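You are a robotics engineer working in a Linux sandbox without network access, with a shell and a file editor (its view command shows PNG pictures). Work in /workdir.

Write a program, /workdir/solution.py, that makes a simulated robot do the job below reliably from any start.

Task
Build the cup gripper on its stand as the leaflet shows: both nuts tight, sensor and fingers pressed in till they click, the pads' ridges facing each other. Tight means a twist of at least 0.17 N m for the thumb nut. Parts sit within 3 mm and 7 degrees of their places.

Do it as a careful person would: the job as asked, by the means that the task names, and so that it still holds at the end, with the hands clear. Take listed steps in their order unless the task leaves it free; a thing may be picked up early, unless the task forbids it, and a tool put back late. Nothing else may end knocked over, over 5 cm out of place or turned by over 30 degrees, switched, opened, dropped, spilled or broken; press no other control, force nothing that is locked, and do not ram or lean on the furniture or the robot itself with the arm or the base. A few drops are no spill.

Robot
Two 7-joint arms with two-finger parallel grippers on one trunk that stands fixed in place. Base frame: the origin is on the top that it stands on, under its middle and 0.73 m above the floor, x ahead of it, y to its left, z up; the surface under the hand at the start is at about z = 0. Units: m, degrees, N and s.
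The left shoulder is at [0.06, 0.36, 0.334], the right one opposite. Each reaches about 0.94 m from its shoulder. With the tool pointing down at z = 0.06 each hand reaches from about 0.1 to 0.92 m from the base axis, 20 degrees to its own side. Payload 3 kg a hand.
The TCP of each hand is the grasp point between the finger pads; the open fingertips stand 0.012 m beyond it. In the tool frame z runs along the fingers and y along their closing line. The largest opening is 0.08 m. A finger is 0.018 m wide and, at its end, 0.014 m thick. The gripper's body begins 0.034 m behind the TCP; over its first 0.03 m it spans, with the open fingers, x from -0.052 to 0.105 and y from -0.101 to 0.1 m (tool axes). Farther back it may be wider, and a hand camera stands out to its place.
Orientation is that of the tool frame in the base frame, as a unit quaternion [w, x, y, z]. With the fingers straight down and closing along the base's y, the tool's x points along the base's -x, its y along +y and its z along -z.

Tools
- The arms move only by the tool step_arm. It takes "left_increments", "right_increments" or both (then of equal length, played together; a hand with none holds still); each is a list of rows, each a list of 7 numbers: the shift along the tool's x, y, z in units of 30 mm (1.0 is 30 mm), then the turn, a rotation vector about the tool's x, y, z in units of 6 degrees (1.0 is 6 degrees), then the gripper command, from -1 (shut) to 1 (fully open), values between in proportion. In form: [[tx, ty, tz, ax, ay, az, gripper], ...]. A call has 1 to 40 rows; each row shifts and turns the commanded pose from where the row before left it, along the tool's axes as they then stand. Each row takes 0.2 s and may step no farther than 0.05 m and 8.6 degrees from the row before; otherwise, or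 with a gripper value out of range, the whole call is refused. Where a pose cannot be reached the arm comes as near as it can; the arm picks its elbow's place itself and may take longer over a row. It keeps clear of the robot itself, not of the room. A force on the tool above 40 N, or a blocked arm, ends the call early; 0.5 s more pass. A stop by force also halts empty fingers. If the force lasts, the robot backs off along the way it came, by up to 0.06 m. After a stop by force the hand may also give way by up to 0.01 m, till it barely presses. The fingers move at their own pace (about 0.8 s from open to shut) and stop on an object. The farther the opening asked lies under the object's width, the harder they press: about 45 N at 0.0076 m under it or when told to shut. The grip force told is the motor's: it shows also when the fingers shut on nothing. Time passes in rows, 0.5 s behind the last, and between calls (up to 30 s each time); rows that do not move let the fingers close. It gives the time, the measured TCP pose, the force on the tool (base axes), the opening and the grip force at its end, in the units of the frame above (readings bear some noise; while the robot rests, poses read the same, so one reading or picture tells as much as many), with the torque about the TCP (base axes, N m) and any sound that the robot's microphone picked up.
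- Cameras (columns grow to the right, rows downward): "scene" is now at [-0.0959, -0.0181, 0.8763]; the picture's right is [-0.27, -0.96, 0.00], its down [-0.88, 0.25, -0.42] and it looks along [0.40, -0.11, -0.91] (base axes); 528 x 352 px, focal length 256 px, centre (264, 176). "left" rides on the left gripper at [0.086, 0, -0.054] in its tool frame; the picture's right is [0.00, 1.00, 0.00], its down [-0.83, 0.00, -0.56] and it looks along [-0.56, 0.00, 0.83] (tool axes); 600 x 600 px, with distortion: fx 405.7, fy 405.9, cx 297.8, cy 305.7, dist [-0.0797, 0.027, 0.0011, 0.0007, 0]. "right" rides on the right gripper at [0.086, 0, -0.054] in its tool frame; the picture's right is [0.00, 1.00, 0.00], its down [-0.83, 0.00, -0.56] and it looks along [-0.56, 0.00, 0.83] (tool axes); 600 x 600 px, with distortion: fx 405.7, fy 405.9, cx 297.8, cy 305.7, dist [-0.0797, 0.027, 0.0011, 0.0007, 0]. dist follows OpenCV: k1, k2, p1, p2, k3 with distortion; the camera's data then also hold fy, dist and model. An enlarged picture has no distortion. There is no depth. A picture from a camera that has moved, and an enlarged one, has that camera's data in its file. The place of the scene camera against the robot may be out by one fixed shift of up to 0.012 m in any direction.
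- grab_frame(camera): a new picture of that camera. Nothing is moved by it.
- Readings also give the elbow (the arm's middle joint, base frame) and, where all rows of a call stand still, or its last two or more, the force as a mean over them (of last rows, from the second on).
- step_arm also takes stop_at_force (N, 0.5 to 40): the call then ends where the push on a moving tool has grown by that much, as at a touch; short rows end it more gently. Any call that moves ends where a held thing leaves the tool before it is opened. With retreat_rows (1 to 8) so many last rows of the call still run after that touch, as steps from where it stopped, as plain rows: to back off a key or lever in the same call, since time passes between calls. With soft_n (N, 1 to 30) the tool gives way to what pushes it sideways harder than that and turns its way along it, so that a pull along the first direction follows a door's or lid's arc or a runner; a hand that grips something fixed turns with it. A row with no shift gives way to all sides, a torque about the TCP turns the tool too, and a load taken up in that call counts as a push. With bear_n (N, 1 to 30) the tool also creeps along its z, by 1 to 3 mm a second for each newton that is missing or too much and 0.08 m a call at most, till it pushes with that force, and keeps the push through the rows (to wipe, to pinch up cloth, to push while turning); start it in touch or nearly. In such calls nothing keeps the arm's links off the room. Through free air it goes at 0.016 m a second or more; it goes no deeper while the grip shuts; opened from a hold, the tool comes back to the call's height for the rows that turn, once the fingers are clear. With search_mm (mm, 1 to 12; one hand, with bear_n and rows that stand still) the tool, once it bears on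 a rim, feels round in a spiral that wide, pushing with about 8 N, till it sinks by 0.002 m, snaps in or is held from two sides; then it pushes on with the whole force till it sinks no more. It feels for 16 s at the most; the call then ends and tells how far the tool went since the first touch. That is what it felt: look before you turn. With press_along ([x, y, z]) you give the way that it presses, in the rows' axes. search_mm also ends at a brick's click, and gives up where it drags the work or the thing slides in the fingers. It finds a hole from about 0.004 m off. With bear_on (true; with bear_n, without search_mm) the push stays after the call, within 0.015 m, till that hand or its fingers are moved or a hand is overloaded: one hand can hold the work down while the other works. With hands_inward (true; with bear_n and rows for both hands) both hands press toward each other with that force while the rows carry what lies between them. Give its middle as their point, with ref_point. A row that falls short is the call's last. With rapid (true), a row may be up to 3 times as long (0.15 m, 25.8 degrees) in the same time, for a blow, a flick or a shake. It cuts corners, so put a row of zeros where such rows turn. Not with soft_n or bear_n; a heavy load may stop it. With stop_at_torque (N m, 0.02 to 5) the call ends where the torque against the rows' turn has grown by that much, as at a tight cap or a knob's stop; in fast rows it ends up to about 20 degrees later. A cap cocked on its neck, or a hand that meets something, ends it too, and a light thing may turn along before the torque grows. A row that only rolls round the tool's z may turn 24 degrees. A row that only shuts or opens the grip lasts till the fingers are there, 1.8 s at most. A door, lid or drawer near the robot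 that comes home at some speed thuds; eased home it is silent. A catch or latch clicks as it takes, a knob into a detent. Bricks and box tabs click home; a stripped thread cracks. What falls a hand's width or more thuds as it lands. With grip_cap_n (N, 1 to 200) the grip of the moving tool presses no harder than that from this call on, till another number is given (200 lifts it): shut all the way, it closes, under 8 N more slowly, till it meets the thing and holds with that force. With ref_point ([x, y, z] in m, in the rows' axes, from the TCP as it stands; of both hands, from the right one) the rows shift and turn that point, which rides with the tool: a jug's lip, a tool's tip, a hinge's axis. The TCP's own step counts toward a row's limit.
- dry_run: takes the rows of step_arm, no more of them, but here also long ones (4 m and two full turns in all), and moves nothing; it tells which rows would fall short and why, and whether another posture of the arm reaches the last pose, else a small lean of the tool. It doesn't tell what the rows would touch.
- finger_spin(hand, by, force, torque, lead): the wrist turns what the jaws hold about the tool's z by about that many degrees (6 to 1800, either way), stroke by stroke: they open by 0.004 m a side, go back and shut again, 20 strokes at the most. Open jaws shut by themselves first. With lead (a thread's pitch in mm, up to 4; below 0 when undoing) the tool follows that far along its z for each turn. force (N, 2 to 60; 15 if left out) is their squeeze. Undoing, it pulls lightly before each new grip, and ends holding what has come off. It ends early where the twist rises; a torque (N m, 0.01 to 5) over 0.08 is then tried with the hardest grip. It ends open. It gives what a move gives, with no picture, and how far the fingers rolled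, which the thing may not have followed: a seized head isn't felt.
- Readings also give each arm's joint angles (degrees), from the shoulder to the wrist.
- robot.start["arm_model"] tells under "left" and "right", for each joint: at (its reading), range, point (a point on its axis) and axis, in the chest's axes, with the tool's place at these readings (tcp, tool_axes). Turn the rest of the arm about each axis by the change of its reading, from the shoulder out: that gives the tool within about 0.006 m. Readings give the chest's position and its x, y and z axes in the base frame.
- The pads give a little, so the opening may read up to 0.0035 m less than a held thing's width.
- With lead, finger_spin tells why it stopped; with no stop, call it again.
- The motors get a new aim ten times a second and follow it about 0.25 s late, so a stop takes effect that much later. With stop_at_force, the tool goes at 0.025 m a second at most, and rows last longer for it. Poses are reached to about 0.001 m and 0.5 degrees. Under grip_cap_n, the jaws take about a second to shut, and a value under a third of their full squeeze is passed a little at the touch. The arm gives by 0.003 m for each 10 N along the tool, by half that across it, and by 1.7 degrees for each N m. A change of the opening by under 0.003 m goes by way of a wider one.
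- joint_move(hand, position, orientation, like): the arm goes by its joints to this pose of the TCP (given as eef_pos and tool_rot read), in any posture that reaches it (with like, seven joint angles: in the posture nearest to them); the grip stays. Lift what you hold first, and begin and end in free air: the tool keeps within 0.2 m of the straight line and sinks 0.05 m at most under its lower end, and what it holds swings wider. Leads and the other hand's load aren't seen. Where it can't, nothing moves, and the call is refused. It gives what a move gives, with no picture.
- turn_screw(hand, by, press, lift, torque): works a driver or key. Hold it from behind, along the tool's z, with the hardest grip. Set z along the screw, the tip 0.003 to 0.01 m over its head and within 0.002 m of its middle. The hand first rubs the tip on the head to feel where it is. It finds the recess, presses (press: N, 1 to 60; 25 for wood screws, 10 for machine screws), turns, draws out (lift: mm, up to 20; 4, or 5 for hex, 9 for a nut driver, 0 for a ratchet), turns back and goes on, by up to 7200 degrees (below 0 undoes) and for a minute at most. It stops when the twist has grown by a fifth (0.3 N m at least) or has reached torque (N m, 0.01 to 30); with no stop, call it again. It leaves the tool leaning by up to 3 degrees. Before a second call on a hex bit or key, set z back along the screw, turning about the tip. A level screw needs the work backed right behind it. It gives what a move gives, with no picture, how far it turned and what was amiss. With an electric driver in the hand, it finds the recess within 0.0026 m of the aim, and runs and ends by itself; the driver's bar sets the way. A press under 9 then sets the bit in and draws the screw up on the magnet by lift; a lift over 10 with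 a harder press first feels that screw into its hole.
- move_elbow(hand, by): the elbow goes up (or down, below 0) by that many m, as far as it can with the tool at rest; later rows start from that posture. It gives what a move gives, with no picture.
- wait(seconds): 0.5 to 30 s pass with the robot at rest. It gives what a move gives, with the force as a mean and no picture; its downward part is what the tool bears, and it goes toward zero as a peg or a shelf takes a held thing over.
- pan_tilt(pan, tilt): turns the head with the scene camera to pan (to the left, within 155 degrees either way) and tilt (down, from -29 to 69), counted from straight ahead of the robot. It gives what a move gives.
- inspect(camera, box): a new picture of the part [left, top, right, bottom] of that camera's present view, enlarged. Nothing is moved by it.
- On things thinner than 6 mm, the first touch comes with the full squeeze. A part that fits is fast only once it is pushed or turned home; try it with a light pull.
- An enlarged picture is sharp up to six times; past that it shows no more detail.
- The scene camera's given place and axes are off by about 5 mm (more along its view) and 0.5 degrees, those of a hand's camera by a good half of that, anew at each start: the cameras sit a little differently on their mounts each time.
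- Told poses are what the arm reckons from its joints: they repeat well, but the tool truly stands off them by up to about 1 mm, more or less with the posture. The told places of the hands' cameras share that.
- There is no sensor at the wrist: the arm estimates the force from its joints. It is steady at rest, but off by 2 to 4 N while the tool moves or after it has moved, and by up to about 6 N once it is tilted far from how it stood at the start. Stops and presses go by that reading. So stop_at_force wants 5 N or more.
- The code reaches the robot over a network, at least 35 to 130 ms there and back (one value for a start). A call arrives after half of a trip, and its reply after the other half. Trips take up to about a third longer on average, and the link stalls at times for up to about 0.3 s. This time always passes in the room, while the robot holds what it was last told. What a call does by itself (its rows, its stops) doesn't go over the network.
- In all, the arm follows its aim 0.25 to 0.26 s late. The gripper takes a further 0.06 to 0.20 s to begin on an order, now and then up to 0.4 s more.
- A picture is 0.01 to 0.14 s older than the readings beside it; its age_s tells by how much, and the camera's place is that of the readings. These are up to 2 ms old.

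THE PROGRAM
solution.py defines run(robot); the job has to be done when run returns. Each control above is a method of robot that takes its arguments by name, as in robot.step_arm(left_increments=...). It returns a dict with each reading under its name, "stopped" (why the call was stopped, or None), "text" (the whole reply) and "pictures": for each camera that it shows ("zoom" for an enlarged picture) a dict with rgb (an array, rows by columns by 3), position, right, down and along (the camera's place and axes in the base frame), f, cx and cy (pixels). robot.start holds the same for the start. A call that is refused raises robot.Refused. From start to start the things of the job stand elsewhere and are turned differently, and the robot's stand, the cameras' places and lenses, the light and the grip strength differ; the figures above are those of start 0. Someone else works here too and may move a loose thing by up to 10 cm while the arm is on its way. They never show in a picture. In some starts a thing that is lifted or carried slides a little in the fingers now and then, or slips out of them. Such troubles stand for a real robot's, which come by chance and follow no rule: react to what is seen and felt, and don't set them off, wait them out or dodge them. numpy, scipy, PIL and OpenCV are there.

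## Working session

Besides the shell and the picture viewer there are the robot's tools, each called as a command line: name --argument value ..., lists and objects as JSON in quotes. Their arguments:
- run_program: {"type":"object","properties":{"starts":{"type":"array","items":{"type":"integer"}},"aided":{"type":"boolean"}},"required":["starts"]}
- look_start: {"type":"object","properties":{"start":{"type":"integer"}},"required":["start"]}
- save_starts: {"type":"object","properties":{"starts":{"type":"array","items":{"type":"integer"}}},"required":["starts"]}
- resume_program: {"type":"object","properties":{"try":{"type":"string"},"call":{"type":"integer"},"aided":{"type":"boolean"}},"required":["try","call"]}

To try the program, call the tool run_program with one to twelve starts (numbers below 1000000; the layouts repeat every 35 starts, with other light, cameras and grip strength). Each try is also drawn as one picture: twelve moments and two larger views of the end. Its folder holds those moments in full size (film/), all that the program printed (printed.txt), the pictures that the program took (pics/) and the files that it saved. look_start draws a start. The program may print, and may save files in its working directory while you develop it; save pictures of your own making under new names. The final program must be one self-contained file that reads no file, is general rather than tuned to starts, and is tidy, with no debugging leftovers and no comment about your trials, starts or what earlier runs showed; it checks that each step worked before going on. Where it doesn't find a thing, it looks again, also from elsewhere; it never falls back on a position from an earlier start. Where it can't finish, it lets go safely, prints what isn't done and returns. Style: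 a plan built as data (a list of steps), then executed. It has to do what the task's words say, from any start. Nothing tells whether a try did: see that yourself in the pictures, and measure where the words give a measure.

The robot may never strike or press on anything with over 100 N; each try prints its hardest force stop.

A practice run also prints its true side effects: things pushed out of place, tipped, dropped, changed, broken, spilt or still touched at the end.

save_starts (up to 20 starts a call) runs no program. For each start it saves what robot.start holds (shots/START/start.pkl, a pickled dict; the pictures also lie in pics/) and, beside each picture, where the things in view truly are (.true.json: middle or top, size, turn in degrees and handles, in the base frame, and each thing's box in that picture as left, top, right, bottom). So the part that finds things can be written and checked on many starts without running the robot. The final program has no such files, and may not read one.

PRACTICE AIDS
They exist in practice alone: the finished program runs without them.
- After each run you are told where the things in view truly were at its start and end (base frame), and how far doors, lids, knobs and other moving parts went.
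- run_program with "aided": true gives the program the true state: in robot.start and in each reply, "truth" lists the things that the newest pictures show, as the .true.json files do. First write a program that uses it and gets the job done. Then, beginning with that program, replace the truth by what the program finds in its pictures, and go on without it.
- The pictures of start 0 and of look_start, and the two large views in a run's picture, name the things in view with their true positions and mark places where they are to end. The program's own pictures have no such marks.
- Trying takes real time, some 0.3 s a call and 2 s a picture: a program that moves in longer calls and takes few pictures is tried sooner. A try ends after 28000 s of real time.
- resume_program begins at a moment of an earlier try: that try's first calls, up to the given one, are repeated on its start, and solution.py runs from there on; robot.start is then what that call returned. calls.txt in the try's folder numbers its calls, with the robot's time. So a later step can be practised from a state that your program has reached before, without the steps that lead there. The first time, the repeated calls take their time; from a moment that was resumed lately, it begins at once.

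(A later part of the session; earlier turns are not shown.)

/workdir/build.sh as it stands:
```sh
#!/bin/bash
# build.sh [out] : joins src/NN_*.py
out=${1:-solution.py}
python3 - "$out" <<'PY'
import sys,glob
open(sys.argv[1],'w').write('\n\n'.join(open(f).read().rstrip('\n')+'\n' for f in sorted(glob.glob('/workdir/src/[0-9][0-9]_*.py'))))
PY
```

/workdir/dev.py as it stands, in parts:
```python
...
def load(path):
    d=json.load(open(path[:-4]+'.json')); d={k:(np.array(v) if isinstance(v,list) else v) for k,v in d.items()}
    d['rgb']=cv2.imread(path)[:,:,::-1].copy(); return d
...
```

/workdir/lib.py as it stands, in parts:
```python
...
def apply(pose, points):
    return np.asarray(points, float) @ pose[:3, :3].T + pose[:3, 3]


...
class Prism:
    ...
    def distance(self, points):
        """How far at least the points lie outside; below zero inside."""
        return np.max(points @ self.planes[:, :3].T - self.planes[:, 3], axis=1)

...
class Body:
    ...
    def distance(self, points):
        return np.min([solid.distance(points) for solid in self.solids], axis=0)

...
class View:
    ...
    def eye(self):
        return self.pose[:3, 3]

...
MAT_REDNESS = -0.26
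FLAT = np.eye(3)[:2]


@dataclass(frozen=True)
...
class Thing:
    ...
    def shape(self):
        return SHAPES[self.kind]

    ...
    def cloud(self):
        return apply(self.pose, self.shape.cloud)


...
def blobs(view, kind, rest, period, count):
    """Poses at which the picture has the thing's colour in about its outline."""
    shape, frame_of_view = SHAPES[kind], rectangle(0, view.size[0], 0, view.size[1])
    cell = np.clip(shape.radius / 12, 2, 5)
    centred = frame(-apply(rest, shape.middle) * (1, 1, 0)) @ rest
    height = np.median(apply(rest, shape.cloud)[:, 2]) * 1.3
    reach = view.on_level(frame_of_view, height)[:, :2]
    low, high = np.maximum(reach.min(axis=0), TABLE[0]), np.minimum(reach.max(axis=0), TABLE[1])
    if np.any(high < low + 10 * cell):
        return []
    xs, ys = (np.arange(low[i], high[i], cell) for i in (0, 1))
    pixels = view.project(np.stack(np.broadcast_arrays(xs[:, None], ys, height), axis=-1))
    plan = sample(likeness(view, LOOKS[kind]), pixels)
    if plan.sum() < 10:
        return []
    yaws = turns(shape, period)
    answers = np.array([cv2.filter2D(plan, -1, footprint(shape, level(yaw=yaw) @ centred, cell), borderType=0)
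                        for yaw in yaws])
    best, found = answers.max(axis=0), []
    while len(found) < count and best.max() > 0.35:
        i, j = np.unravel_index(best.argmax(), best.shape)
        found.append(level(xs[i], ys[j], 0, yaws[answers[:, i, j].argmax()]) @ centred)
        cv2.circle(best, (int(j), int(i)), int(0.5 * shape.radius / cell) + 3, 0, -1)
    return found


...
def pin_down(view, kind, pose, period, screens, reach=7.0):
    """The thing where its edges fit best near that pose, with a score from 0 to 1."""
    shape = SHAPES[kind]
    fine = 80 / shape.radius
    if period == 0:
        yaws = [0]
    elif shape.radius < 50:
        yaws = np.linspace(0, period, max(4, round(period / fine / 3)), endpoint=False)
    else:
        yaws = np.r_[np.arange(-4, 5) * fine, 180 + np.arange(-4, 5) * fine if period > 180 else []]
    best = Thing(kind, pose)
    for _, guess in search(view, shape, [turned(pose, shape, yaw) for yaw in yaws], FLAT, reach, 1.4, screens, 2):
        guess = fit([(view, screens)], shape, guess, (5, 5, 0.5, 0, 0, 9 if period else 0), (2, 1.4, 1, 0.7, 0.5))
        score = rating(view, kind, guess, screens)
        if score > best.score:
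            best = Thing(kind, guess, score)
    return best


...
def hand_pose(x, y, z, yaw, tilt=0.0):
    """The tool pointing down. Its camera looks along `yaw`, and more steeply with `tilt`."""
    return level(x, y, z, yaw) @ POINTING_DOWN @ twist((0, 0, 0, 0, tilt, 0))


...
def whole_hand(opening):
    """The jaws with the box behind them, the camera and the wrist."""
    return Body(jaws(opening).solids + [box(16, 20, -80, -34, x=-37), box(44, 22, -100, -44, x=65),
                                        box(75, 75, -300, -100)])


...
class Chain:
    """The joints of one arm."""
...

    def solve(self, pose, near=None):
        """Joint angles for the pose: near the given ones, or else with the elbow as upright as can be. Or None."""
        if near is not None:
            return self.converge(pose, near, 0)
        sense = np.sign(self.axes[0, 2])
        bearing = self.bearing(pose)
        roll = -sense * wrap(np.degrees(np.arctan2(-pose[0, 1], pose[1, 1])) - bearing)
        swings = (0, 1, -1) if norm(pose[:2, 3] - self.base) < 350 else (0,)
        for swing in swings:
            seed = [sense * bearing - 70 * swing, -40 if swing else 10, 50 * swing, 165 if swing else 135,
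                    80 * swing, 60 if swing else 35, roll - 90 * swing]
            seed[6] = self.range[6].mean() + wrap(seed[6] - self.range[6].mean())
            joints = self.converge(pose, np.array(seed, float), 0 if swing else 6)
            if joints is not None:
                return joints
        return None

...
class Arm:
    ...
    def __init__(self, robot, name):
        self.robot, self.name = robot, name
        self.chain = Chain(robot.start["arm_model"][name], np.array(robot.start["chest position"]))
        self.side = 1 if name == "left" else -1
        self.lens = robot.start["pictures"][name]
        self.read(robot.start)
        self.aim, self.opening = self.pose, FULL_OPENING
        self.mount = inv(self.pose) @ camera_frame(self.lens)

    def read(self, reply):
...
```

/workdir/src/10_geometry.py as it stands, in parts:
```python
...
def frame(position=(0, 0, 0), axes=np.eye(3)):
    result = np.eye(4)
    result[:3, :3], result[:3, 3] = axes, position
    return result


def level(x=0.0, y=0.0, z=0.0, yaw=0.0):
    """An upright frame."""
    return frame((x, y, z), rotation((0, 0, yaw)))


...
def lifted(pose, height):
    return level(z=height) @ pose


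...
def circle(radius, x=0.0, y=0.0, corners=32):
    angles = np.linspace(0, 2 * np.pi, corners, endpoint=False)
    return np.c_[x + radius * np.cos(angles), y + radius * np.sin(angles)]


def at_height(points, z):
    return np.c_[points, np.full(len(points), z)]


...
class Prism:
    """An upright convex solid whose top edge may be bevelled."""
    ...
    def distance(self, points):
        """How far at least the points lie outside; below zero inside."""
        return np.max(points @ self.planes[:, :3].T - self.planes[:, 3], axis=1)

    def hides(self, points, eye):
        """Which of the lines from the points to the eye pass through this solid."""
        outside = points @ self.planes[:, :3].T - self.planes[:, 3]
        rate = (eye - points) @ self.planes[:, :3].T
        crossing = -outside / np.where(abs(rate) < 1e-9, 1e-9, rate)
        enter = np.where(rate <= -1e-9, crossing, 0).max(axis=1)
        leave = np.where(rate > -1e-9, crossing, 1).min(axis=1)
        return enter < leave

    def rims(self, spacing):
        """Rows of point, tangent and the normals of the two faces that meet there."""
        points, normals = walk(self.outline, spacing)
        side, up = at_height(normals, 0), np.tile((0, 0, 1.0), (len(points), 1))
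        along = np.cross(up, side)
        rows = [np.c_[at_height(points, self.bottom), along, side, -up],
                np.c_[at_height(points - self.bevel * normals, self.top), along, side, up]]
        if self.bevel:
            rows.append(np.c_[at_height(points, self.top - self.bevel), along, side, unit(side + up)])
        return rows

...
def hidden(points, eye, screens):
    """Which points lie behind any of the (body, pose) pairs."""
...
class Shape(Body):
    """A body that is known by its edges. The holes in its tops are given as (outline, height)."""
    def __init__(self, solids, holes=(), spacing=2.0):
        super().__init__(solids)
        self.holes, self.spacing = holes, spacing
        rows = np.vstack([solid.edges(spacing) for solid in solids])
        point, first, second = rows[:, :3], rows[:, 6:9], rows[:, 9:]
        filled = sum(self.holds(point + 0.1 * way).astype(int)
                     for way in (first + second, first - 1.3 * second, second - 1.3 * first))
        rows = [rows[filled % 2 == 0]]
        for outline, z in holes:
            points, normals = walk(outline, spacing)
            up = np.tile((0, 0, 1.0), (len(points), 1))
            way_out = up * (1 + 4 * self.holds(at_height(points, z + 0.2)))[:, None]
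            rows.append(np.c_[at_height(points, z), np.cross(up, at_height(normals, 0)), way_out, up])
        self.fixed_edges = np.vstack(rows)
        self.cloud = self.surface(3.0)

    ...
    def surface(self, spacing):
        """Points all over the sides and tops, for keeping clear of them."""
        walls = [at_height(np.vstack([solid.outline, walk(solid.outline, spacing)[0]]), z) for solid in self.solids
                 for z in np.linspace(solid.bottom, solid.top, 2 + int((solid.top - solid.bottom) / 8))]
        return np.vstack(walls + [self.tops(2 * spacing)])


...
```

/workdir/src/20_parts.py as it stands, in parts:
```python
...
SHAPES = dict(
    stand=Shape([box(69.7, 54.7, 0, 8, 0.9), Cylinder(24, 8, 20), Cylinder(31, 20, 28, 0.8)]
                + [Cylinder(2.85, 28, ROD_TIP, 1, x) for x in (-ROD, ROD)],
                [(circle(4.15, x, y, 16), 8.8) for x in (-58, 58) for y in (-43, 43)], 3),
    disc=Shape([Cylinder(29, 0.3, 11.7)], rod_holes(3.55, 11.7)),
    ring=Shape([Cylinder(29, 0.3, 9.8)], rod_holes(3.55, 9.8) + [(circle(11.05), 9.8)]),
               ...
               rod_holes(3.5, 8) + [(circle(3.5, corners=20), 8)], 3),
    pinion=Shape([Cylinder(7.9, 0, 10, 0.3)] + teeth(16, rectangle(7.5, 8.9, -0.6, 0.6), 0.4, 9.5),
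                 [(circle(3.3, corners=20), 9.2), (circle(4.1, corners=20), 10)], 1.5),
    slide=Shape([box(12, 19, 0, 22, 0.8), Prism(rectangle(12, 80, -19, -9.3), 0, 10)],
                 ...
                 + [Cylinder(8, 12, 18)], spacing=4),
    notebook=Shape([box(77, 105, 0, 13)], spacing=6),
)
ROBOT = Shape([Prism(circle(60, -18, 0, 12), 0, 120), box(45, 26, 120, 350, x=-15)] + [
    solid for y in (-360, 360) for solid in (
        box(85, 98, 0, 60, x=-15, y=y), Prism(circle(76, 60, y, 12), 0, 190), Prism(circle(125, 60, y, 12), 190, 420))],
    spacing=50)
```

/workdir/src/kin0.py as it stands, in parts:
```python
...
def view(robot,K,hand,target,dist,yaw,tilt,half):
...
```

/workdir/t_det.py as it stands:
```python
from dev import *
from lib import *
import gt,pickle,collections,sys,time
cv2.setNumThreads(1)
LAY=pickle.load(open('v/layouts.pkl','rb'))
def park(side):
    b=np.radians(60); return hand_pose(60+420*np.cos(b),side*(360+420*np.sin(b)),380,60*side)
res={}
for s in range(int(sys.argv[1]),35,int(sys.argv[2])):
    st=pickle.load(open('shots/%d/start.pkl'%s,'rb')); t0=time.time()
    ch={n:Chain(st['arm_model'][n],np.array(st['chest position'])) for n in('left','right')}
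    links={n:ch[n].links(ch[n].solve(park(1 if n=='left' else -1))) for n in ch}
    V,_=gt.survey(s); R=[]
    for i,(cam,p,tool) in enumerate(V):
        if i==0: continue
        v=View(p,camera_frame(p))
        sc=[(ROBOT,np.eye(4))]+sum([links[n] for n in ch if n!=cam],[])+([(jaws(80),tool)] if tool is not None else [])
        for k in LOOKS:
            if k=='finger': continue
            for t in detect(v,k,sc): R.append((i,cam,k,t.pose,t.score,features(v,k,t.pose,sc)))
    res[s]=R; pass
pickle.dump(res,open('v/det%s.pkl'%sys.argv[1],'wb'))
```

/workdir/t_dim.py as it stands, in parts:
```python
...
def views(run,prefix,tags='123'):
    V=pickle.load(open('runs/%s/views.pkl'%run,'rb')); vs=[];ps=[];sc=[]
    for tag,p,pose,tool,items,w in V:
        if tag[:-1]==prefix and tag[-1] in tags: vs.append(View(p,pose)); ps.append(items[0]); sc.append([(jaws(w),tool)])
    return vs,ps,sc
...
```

View /workdir/v/a.png

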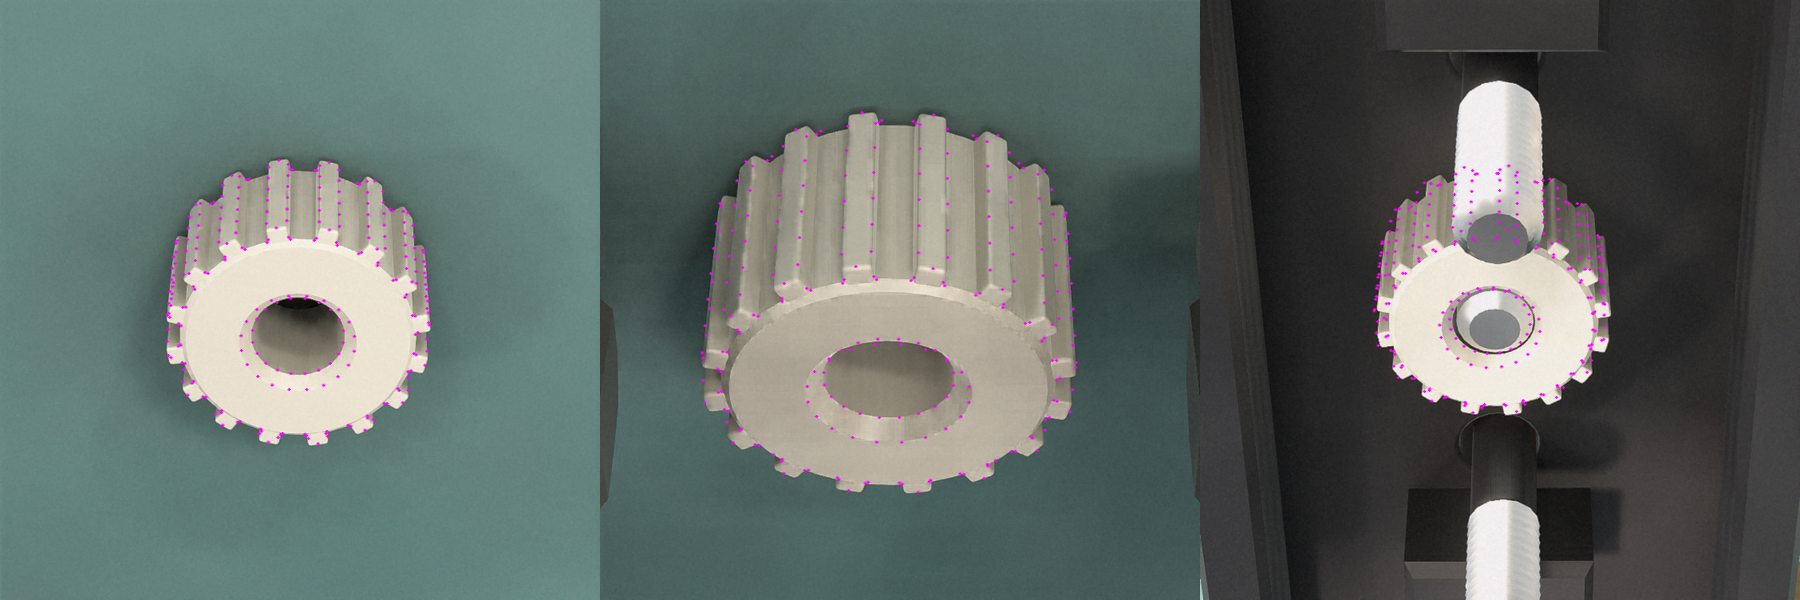

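```bash
cd /workdir && export OMP_NUM_THREADS=1; sed -i 's/Cylinder(7.9, 0, 10, 0.3)\] + teeth(16, rectangle(7.5, 8.9, -0.6, 0.6), 0.4, 9.5)/Cylinder(8.1, 0, 10, 0.4)] + teeth(16, rectangle(7.5, 9.1, -0.68, 0.68), 0.4, 9.5)/; s/(circle(3.3, corners=20), 9.2), (circle(4.1, corners=20), 10)/(circle(3.2, corners=20), 9.2), (circle(4, corners=20), 10)/' src/20_parts.py; ./build.sh lib.py; cat > t_det2.py <<'E'
from dev import *
from lib import *
import gt,pickle,collections,sys
LAY=pickle.load(open('v/layouts.pkl','rb'))
res={**pickle.load(open('v/det0.pkl','rb')),**pickle.load(open('v/det1.pkl','rb'))}
good=collections.defaultdict(list);bad=collections.defaultdict(list);miss=[];unk=[];stands={}
def clash(a,b):
    pa,pb=apply(a[3],SHAPES[a[2]].middle),apply(b[3],SHAPES[b[2]].middle)
    if norm(pa-pb)>150: return False
    if norm(pa[:2]-pb[:2])<16: return True
    pts=apply(inv(b[3])@a[3],SHAPES[a[2]].cloud[::7]); pts[:,2]=3
    return np.mean(SHAPES[b[2]].distance(pts)<1)>.25
for s in range(35):
    R=sorted([r for r in res[s] if r[4]>.12],key=lambda r:-r[4]-(.25 if r[2] in('stand','holder','rail') and r[4]>.3 else 0)); A=[]
    for r in R:
        if not any(clash(r,a) or clash(a,r) for a in A): A.append(r)
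    used=set()
    for k,x,y,z,yaw,tilt in LAY[s]:
        if k in('finger','leaflet'): continue
        m=[j for j,r in enumerate(A) if r[2]==k and np.hypot(r[3][0,3]-x,r[3][1,3]-y)<16]; used|=set(m)
        if m: good[k].append((A[m[0]][4],*A[m[0]][5]))
        if not m or A[m[0]][4]<.25: miss.append('%d %s %d,%d %.2f'%(s,k,x,y,A[m[0]][4] if m else 0))
    st=max([j for j,r in enumerate(A) if r[2]=='stand'],key=lambda j:A[j][4]); good['stand'].append((A[st][4],*A[st][5])); used.add(st); stands[s]=A[st][3]
    for j,r in enumerate(A):
        n=sum(t[0]==r[2] for t in LAY[s])
        if j not in used and (r[2]=='stand' or n>=(2 if r[2] in('slide','stop','nut','pad') else 1)): bad[r[2]].append((r[4],s,r[0],int(r[3][0,3]),int(r[3][1,3])))
for k in good: print(k,np.percentile(np.array(good[k])[:,0],(0,10,50)),np.median(good[k],0)[1:],'false',len(bad[k]),' | '.join('%.2f s%d v%d %d,%d'%b for b in sorted(bad[k])[::-1][:3]))
print('miss','; '.join(miss))
pickle.dump(stands,open('v/stands.pkl','wb'))
E
python3 t_det2.py
```

```text
Traceback (most recent call last):
  File "/workdir/t_det2.py", line 21, in <module>
    if m: good[k].append((A[m[0]][4],*A[m[0]][5]))
                                      ~~~~~~~^^^
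IndexError: tuple index out of range
```

```bash
cd /workdir && export OMP_NUM_THREADS=1; mkdir -p /tmp/p && python3 -m cProfile -s cumtime t_det.py 34 40 | head -24 | cut -c1-130 | tail -19
```

```text
    382/1    0.003    0.000   33.751   33.751 {built-in method builtins.exec}
        1    0.012    0.012   33.751   33.751 t_det.py:1(<module>)
      238    0.005    0.000   31.292    0.131 lib.py:631(detect)
      413    0.018    0.000   24.085    0.058 lib.py:587(pin_down)
    10205    0.217    0.000   14.243    0.001 lib.py:380(outline)
      413    0.884    0.002   12.279    0.030 lib.py:419(search)
   102218    1.583    0.000   11.613    0.000 lib.py:186(hides)
    12094    0.183    0.000    9.149    0.001 lib.py:194(hidden)
   162391    4.228    0.000    8.539    0.000 lib.py:112(hides)
      737    0.064    0.000    8.386    0.011 lib.py:451(fit)
     3685    0.153    0.000    7.502    0.002 lib.py:435(edge_equations)
   644018    6.996    0.000    6.996    0.000 {method 'reduce' of 'numpy.ufunc' objects}
      238    0.045    0.000    6.882    0.029 lib.py:555(blobs)
    10205    0.240    0.000    5.071    0.000 lib.py:222(edges)
     1150    0.531    0.000    5.047    0.004 lib.py:614(features)
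     4947    4.362    0.001    4.362    0.001 {filter2D}
      737    0.004    0.000    3.244    0.004 lib.py:625(rating)
     5409    0.132    0.000    2.551    0.000 lib.py:389(support)
    32839    2.155    0.000    2.165    0.000 lib.py:343(project)
```

```bash
cd /workdir && export OMP_NUM_THREADS=1; python3 - <<'E'
p='/workdir/src/10_geometry.py'; s=open(p).read()
s=s.replace('''        return np.max(points @ self.planes[:, :3].T - self.planes[:, 3], axis=1)
''','''        return np.max(self.planes[:, :3] @ points.T - self.planes[:, 3:], axis=0)
''')
a=s.index('        outside = points @ self.planes'); b=s.index('    def rims')
s=s[:a]+'''        outside = self.planes[:, :3] @ points.T - self.planes[:, 3:]
        rate = (self.planes[:, :3] @ eye - self.planes[:, 3])[:, None] - outside + 1e-9
        crossing, leaving = -outside / rate, rate > 0
        return np.where(leaving, 0, crossing).max(axis=0) < np.where(leaving, crossing, 1).min(axis=0)

'''+s[b:]
open(p,'w').write(s)
p='/workdir/src/35_detect.py'; s=open(p).read()
s=s.replace("best.max() > 0.35","best.max() > 0.42")
s=s.replace('''    fine = 80 / shape.radius
''','''    nearby = apply(pose, shape.middle) + (shape.radius + reach) * BALL
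    screens = [screen for screen in screens if hidden(nearby, view.eye, [screen]).any()]
    fine = 80 / shape.radius
''')
s=s.replace("FLAT = np.eye(3)[:2]\n","FLAT = np.eye(3)[:2]\nBALL = at_height(np.vstack([circle(radius) for radius in (1.2, 0.9, 0.6, 0.3, 0.05)]), 0)\n")
s=s.replace("screens, 2):","screens, 1 + (period > 180)):")
open(p,'w').write(s)
E
./build.sh lib.py; time python3 t_det.py 34 40; (python3 t_det.py 0 2 & python3 t_det.py 1 2; wait) | tail -c 200; python3 t_det2.py
```

```text
real	0m18.181s
user	0m17.923s
sys	0m0.248s
Traceback (most recent call last):
  File "/workdir/t_det2.py", line 23, in <module>
    st=max([j for j,r in enumerate(A) if r[2]=='stand'],key=lambda j:A[j][4]); good['stand'].append((A[st][4],*A[st][5])); used.add(st); stands[s]=A[st][3]
ValueError: max() iterable argument is empty
```

```bash
cd /workdir && export OMP_NUM_THREADS=1; python3 - <<'E'
from dev import *
import pickle
res={**pickle.load(open('v/det0.pkl','rb')),**pickle.load(open('v/det1.pkl','rb'))}
for s in range(35):
    r=max([r for r in res[s] if r[2]=='stand'],key=lambda r:r[4])
    if r[4]<.5: print(s,r[0],r[3][:2,3],np.array([r[4],*r[5]]),[(q[2],round(q[4],2)) for q in res[s] if q[4]>.3 and np.hypot(*(q[3]-r[3])[:2,3])<60])
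E
```

```text
12 16 [ 357.52 -152.38] [0.48 0.52 0.99 0.08 1.  ] [('stand', np.float64(0.48))]
22 12 [360.49  52.38] [0.4  0.42 0.95 0.04 0.98] [('stand', np.float64(0.37)), ('stand', np.float64(0.4))]
26 5 [311.73 -12.93] [0.42 0.45 0.95 0.07 1.  ] [('stand', np.float64(0.42)), ('stand', np.float64(0.35)), ('cover', np.float64(0.42)), ('stand', np.float64(0.33)), ('cover', np.float64(0.32))]
29 5 [359.24 -43.45] [0.3  0.33 0.9  0.1  1.  ] [('cover', np.float64(0.32))]
```

```bash
cd /workdir && export OMP_NUM_THREADS=1; sed -i "s/ and r\[4\]>.3 else 0/ and r[4]>.25 else 0/" t_det2.py; python3 t_det2.py
```

```text
Traceback (most recent call last):
  File "/workdir/t_det2.py", line 23, in <module>
    st=max([j for j,r in enumerate(A) if r[2]=='stand'],key=lambda j:A[j][4]); good['stand'].append((A[st][4],*A[st][5])); used.add(st); stands[s]=A[st][3]
ValueError: max() iterable argument is empty
```

```bash
cd /workdir && export OMP_NUM_THREADS=1; python3 - <<'E'
s=open('t_det2.py').read()
s=s.replace("R=sorted([r for r in res[s] if r[4]>.12],key=lambda r:-r[4]-(.25 if r[2] in('stand','holder','rail') and r[4]>.25 else 0)); A=[]",
"R=sorted([r for r in res[s] if r[4]>.12],key=lambda r:-r[4]-(.25 if r[2] in('stand','holder','rail') and r[4]>.25 else 0)); A=[max([r for r in R if r[2]=='stand'],key=lambda r:r[4])]")
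open('t_det2.py','w').write(s)
E
python3 t_det2.py
```

```text
disc [0.6  0.62 0.7 ] [0.8  0.98 0.09 1.  ] false 3 0.73 s24 v2 73,141 | 0.60 s28 v2 142,189 | 0.56 s12 v8 580,70
ring [0.45 0.58 0.69] [0.75 0.94 0.06 1.  ] false 3 0.72 s1 v4 408,476 | 0.69 s13 v8 506,9 | 0.66 s28 v4 360,231
motor [0.6  0.72 0.78] [0.78 0.95 0.   1.  ] false 5 0.82 s24 v7 445,447 | 0.78 s13 v5 217,52 | 0.71 s25 v2 99,145
rail [0.43 0.58 0.66] [0.7  0.88 0.03 1.  ] false 14 0.74 s24 v4 310,358 | 0.72 s13 v5 344,149 | 0.70 s33 v4 326,321
cover [0.46 0.67 0.76] [0.79 0.88 0.02 1.  ] false 117 0.80 s1 v5 449,54 | 0.75 s30 v7 608,342 | 0.70 s33 v7 432,366
slide [0.44 0.58 0.67] [0.71 0.76 0.03 1.  ] false 199 0.82 s34 v2 273,70 | 0.72 s24 v3 180,-286 | 0.71 s1 v2 158,116
stop [0.56 0.62 0.72] [0.72 0.95 0.   1.  ] false 17 0.83 s33 v4 439,434 | 0.78 s13 v7 410,266 | 0.74 s20 v8 492,154
pad [0.33 0.74 0.82] [0.82 0.94 0.   1.  ] false 24 0.87 s28 v6 370,-182 | 0.83 s1 v9 395,-320 | 0.82 s13 v8 417,-170
nut [0.39 0.51 0.64] [0.65 0.9  0.   1.  ] false 69 0.75 s28 v2 297,-196 | 0.74 s31 v3 204,-176 | 0.68 s24 v4 204,259
holder [0.46 0.51 0.6 ] [0.61 0.93 0.02 1.  ] false 18 0.66 s28 v5 510,-172 | 0.63 s24 v5 339,-57 | 0.59 s13 v6 348,-234
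pinion [0.24 0.33 0.42] [0.42 0.63 0.   1.  ] false 82 0.48 s20 v4 470,290 | 0.48 s1 v4 518,425 | 0.46 s24 v4 375,380
notebook [0.29 0.35 0.48] [0.49 0.91 0.02 1.  ] false 10 0.65 s12 v7 664,335 | 0.55 s10 v7 644,424 | 0.47 s26 v7 618,455
stand [0.3  0.5  0.75] [0.78 0.98 0.03 0.98] false 1 0.13 s33 v8 693,82
sensor [0.39 0.79 0.87] [0.88 0.73 0.02 1.  ] false 227 0.90 s31 v2 287,-153 | 0.89 s1 v9 402,-191 | 0.88 s26 v6 495,-262
miss 0 sensor 239,-469 0.00; 1 ring 411,461 0.00; 1 cover 456,37 0.00; 1 pinion 524,410 0.00; 1 nut 642,-170 0.00; 6 slide 507,77 0.00; 7 notebook 660,420 0.00; 8 motor 218,373 0.00; 8 slide 459,-345 0.00; 8 nut 480,-3 0.00; 8 notebook 660,520 0.00; 9 sensor 428,-238 0.00; 10 notebook 660,420 0.00; 11 pad 202,-350 0.00; 12 disc 573,55 0.00; 12 slide 429,-234 0.00; 12 sensor 407,-112 0.00; 12 notebook 660,320 0.00; 12 holder 453,-416 0.00; 13 ring 495,-3 0.00; 13 motor 208,39 0.00; 13 rail 334,137 0.00; 13 cover 306,298 0.00; 13 notebook 660,420 0.00; 13 holder 340,-248 0.00; 17 sensor 524,-59 0.00; 19 ring 170,439 0.00; 19 sensor 332,-26 0.00; 19 notebook 660,520 0.00; 20 slide 486,-51 0.00; 20 nut 543,-28 0.00; 20 holder 494,-374 0.00; 20 notebook 660,420 0.00; 24 disc 89,155 0.00; 24 motor 462,462 0.00; 24 rail 326,372 0.00; 24 pad 521,-215 0.00; 24 holder 353,-43 0.00; 25 motor 84,157 0.00; 25 rail 148,-90 0.00; 26 pad 199,-350 0.00; 26 notebook 610,470 0.00; 28 disc 160,207 0.00; 28 ring 380,250 0.00; 28 motor 350,476 0.00; 28 rail 241,34 0.00; 28 cover 494,325 0.00; 28 slide 145,-107 0.00; 28 pad 391,-167 0.00; 28 nut 459,-7 0.00; 28 holder 532,-157 0.00; 28 pinion 410,372 0.00; 28 sensor 349,74 0.00; 30 cover 620,355 0.00; 30 sensor 535,20 0.00; 31 holder 506,-43 0.00; 31 sensor 303,-164 0.00; 32 ring 207,370 0.00; 33 motor 217,366 0.00; 33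 rail 346,325 0.00; 33 cover 453,370 0.00; 33 pinion 519,484 0.24; 34 rail 454,44 0.00; 34 slide 291,-223 0.00; 34 pad 246,-326 0.00
```

```bash
cd /workdir && export OMP_NUM_THREADS=1; python3 - <<'E'
s=open('t_det2.py').read()
s=s.replace("R=sorted([r for r in res[s] if r[4]>.12]","lf=[level(t[1],t[2],0,t[4]) for t in LAY[s] if t[0]=='leaflet']\n    R=sorted([r for r in res[s] if r[4]>.12 and (r[0]>=10 or r[2]=='stand') and not (lf and apply(inv(lf[0]),r[3][:3,3])[1]>-100 and abs(apply(inv(lf[0]),r[3][:3,3])[0])<330)]")
s=s.replace("if not m or A[m[0]][4]<.25","if m and A[m[0]][4]<.35")
open('t_det2.py','w').write(s)
E
python3 t_det2.py | cut -c1-600
```

```text
disc [0.24 0.53 0.67] [0.78 0.98 0.1  1.  ] false 0 
ring [0.35 0.45 0.64] [0.7  0.93 0.06 1.  ] false 0 
motor [0.12 0.42 0.75] [0.77 0.95 0.   1.  ] false 0 
rail [0.43 0.48 0.58] [0.61 0.94 0.04 1.  ] false 31 0.34 s34 v13 455,85 | 0.29 s19 v11 578,495 | 0.22 s9 v11 575,492
cover [0.34 0.4  0.62] [0.67 0.91 0.02 1.  ] false 33 0.30 s2 v11 223,609 | 0.30 s29 v16 590,-157 | 0.22 s17 v11 306,579
slide [0.38 0.51 0.62] [0.65 0.77 0.03 1.  ] false 39 0.35 s7 v11 237,600 | 0.35 s11 v11 230,604 | 0.35 s10 v11 233,599
stop [0.45 0.61 0.72] [0.72 0.96 0.   1.  ] false 1 0.14 s2 v17 147,188
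pad [0.46 0.63 0.76] [0.77 0.95 0.   1.  ] false 10 0.29 s15 v15 468,-111 | 0.29 s5 v17 441,-43 | 0.24 s4 v15 416,-93
nut [0.34 0.44 0.54] [0.54 0.88 0.   1.  ] false 3 0.27 s15 v13 470,43 | 0.19 s15 v15 488,-77 | 0.15 s15 v17 459,-28
holder [0.34 0.42 0.54] [0.56 0.94 0.02 1.  ] false 1 0.45 s3 v15 490,-124
pinion [0.24 0.32 0.37] [0.37 0.69 0.   1.  ] false 4 0.18 s28 v17 247,185 | 0.17 s22 v15 591,-120 | 0.15 s5 v10 591,118
stand [0.3  0.5  0.75] [0.78 0.98 0.03 0.98] false 4 0.17 s33 v8 612,85 | 0.14 s1 v9 452,-572 | 0.13 s16 v10 554,400
sensor [0.2  0.5  0.86] [0.87 0.73 0.02 1.  ] false 94 0.36 s11 v10 541,63 | 0.36 s18 v14 552,-604 | 0.33 s7 v16 519,-200
miss 4 holder 436,-209 0.34; 9 sensor 428,-238 0.20; 12 disc 573,55 0.24; 14 pinion 471,40 0.34; 15 disc 130,219 0.26; 15 nut 457,-276 0.34; 15 pinion 378,254 0.33; 16 motor 221,307 0.22; 16 pinion 378,351 0.35; 17 pinion 150,153 0.35; 23 pinion 279,547 0.28; 26 cover 45,97 0.34; 26 pinion 252,418 0.31; 29 pinion 486,318 0.32; 31 pinion 449,124 0.33; 33 pinion 519,484 0.24; 34 motor 227,345 0.12
```

```bash
cd /workdir && export OMP_NUM_THREADS=1
python3 - <<'E'
p='/workdir/src/10_geometry.py'; s=open(p).read()
s=s.replace("self.cloud = self.surface(3.0)","self.cloud = self.surface(max(spacing, 2.5))")
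open(p,'w').write(s)
p='/workdir/src/20_parts.py'; s=open(p).read()
s=s.replace("spacing=50)","spacing=12)").replace("    notebook=","    leaflet=Shape([Prism([(-96, 0), (96, 0), (0, 265)], -210, 210)], spacing=8),\n    notebook=")
open(p,'w').write(s)
p='/workdir/src/40_arm.py'; s=open(p).read()
s=s.replace("def solve(self, pose, near=None):","def solve(self, pose, near=None, swings=(0,)):").replace("        swings = (0, 1, -1) if norm(pose[:2, 3] - self.base) < 350 else (0,)\n","")
open(p,'w').write(s)
E
./build.sh lib.py; cat > t_reach.py <<'E'
from dev import *
from lib import *
import pickle,sys,collections
LAY=pickle.load(open('v/layouts.pkl','rb')); ST=pickle.load(open('v/stands.pkl','rb'))
ALL=tuple(range(0,360,15))
GR=dict(disc=[(58,3,ALL,0,0)],ring=[(58,2.5,ALL,0,0)],motor=[(58,20,ALL,0,0)],rail=[(52,4,(0,180),x,0) for x in(0,-30,30,-55,55)],pinion=[(16,5.5,ALL,0,0)],
 slide=[(38,12.5,(0,180),0,0),(24,12.5,(90,270),0,0)],stop=[(20,12.5,(0,180),0,0),(12,12.5,(90,270),0,0)],cover=[(52,2,(0,180),0,0),(64,2,(90,270),0,0)],nut=[(22,5,ALL,0,0)],sensor=[(14,14,ALL,0,0)],
 finger=[(22,33,(0,180),0,0),(8,33,(90,270),0,0)],pad=[(31,12,(0,180),0,0),(24,12,(90,270),3,0)])
ORDER='disc ring motor rail pinion slide stop cover nut sensor finger pad holder notebook leaflet'.split()
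st=pickle.load(open('shots/0/start.pkl','rb')); CH={n:Chain(st['arm_model'][n],np.array(st['chest position'])) for n in('left','right')}
LEAF=frame(axes=np.array([[0,0,1.],[1,0,0],[0,1,0]]))
def pose(t): return level(t[1],t[2],t[3],t[4])@(LEAF if t[0]=='leaflet' else np.eye(4))
def room(tool,w,cloud):
    H=whole_hand(w); low=apply(tool,H.corners)[:,2].min()
    return min([low+6]+[H.distance(apply(inv(lifted(tool,h)),cloud)).min() for h in(0,25,60) if len(cloud)])
def up(c,P):
    q=c.solve(P); return q is not None and abs(q[2])<25
for s in range(int(sys.argv[1]),35,2):
    out=[]
    for t in LAY[s]:
        k=t[0]
        if k not in GR or t[5]: continue
        P=pose(t); cloud=np.vstack([apply(pose(o),SHAPES[o[0]].cloud) for o in LAY[s] if o is not t and ORDER.index(o[0])>=ORDER.index(k)]+[ROBOT.cloud,apply(ST[s],SHAPES['stand'].cloud)]+([apply(ST[s]@level(z=80),SHAPES['rail'].cloud)] if ORDER.index(k)>3 else []))
        cloud=cloud[norm(cloud[:,:2]-P[:2,3],axis=1)<300]; res=None
        for tilt in (0,12,24,36,-12,45):
            for gi,(w,tips,yaws,x,y) in enumerate(GR[k]):
                for gy in yaws:
                    G=P@hand_pose(x,y,tips+12*np.cos(np.radians(tilt))+9*abs(np.sin(np.radians(tilt))),gy,tilt); r=None
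                    for n,c in CH.items():
                        wr=norm(apply(G,(0,0,-210))[:2]-c.base)
                        if wr<270 or wr>830: continue
                        r=room(G,w+8,cloud) if r is None else r
                        if r>1.5 and up(c,G) and up(c,lifted(G,100)) and up(c,lifted(G,150)): res=(tilt,gi,n[0]); break
                    if res: break
                if res: break
            if res: break
        if not res or res[:2]!=(0,0): out.append('%s(%d,%d)%s'%(k,t[1],t[2],'NONE' if not res else '%d/%d%s'%res))
    print(s,' '.join(out),flush=True)
E
(python3 t_reach.py 0 > v/r0.txt & python3 t_reach.py 1 > v/r1.txt; wait); sort -n v/r0.txt v/r1.txt
```

```text
0 slide(342,-452)12/0r slide(258,-245)0/1l pad(314,-327)12/0l sensor(239,-469)36/0r
1 motor(328,500)12/0l cover(456,37)NONE nut(642,-170)NONE stop(316,404)12/0r
2 slide(389,-170)36/1l slide(237,-296)36/1l stop(136,211)45/0r
3 motor(249,383)24/0r cover(357,220)45/0r
4 ring(308,463)24/0r cover(415,174)36/0l slide(142,-190)36/0l slide(270,-377)12/1l
5 ring(211,285)45/0r nut(427,106)36/0l
6 motor(311,494)12/0l stop(233,461)36/0l pad(175,-275)NONE nut(115,-233)NONE pinion(341,151)45/0l
7 motor(238,320)36/0r rail(592,226)0/3l stop(420,-156)NONE
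8 motor(218,373)NONE rail(318,516)0/1l cover(450,150)0/1l slide(118,-62)0/1l nut(154,-192)24/0l finger(320,-76)0/1l
9 disc(191,258)45/0r motor(338,409)12/0r cover(243,151)0/1r slide(334,-54)45/0l nut(434,-31)24/0l pinion(114,170)24/0r
10 slide(378,-352)0/1l slide(325,-140)NONE stop(169,274)NONE stop(165,221)45/1l
11 disc(248,323)24/0r cover(535,31)0/1l slide(298,-136)NONE slide(489,-69)0/1l pad(202,-350)NONE
12 rail(215,253)24/2r slide(227,-581)12/1r pad(201,-220)36/1r slide(429,-234)36/1r pad(301,-424)12/0l nut(288,-200)NONE sensor(407,-112)36/0l
13 pad(408,-183)36/1l
14 motor(135,230)NONE rail(261,59)0/3r stop(287,436)24/1l pad(99,-200)45/1l nut(343,-33)NONE
15 disc(130,219)NONE cover(583,463)12/0l slide(128,3)0/1l pinion(378,254)45/0l
16 ring(112,31)12/0l motor(221,307)45/0l pad(337,-493)12/0r stop(199,-30)24/0r nut(302,-405)12/0l
17 disc(237,307)36/0r cover(512,-53)0/1l slide(127,-18)0/1l stop(423,-112)NONE pad(251,-313)NONE slide(142,-224)NONE nut(329,-245)NONE
18 motor(302,450)24/0r slide(337,-83)NONE slide(353,-417)12/0r stop(358,152)45/1l
19 cover(165,224)45/1l stop(445,25)45/1l slide(379,-110)12/1l ring(170,439)NONE sensor(332,-26)NONE
20 rail(170,200)12/3r slide(99,-204)NONE slide(486,-51)0/1l pad(255,-296)24/0l pad(221,-443)45/0l
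21 disc(150,183)24/0r stop(58,191)45/1r slide(588,-240)0/1r stop(632,281)NONE nut(280,-14)36/0r
22 pad(270,1)24/1l nut(272,56)45/0l
23 ring(199,255)36/0r slide(165,-189)24/0l stop(479,180)12/1l nut(521,108)-12/0l sensor(304,49)24/0r pinion(279,547)12/0l
24 slide(194,-269)NONE stop(435,39)12/0l stop(381,232)NONE nut(219,272)-12/0r sensor(306,68)36/0l ring(215,507)36/0l
25 stop(252,365)36/0l nut(60,-186)45/0l pinion(365,90)36/0r
26 motor(200,236)36/0r cover(45,97)NONE slide(394,-114)24/0l pad(199,-350)NONE slide(198,-66)0/1l pinion(252,418)24/0r stop(105,236)NONE nut(241,78)24/0r
27 cover(486,159)NONE stop(527,280)-12/1l
28 disc(160,207)36/0l motor(350,476)12/0l sensor(349,74)NONE
29 ring(145,244)NONE slide(299,42)36/0l pad(282,-34)36/1r slide(438,-412)0/1r pad(164,-244)NONE nut(314,-143)NONE
30 ring(266,509)24/0l rail(262,88)0/1r cover(620,355)0/1l stop(218,267)-12/0r
31 disc(117,227)NONE ring(322,455)12/0l finger(514,19)0/1l
32 ring(207,370)NONE motor(125,195)36/0r cover(384,97)0/1l slide(232,-66)0/1l pad(227,-295)36/0l
33 ring(335,487)12/0l motor(217,366)NONE stop(468,247)0/1l nut(360,51)NONE
34 ring(298,444)24/0l motor(227,345)NONE rail(454,44)NONE pad(246,-326)36/0l stop(294,107)NONE stop(347,167)36/0r
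```

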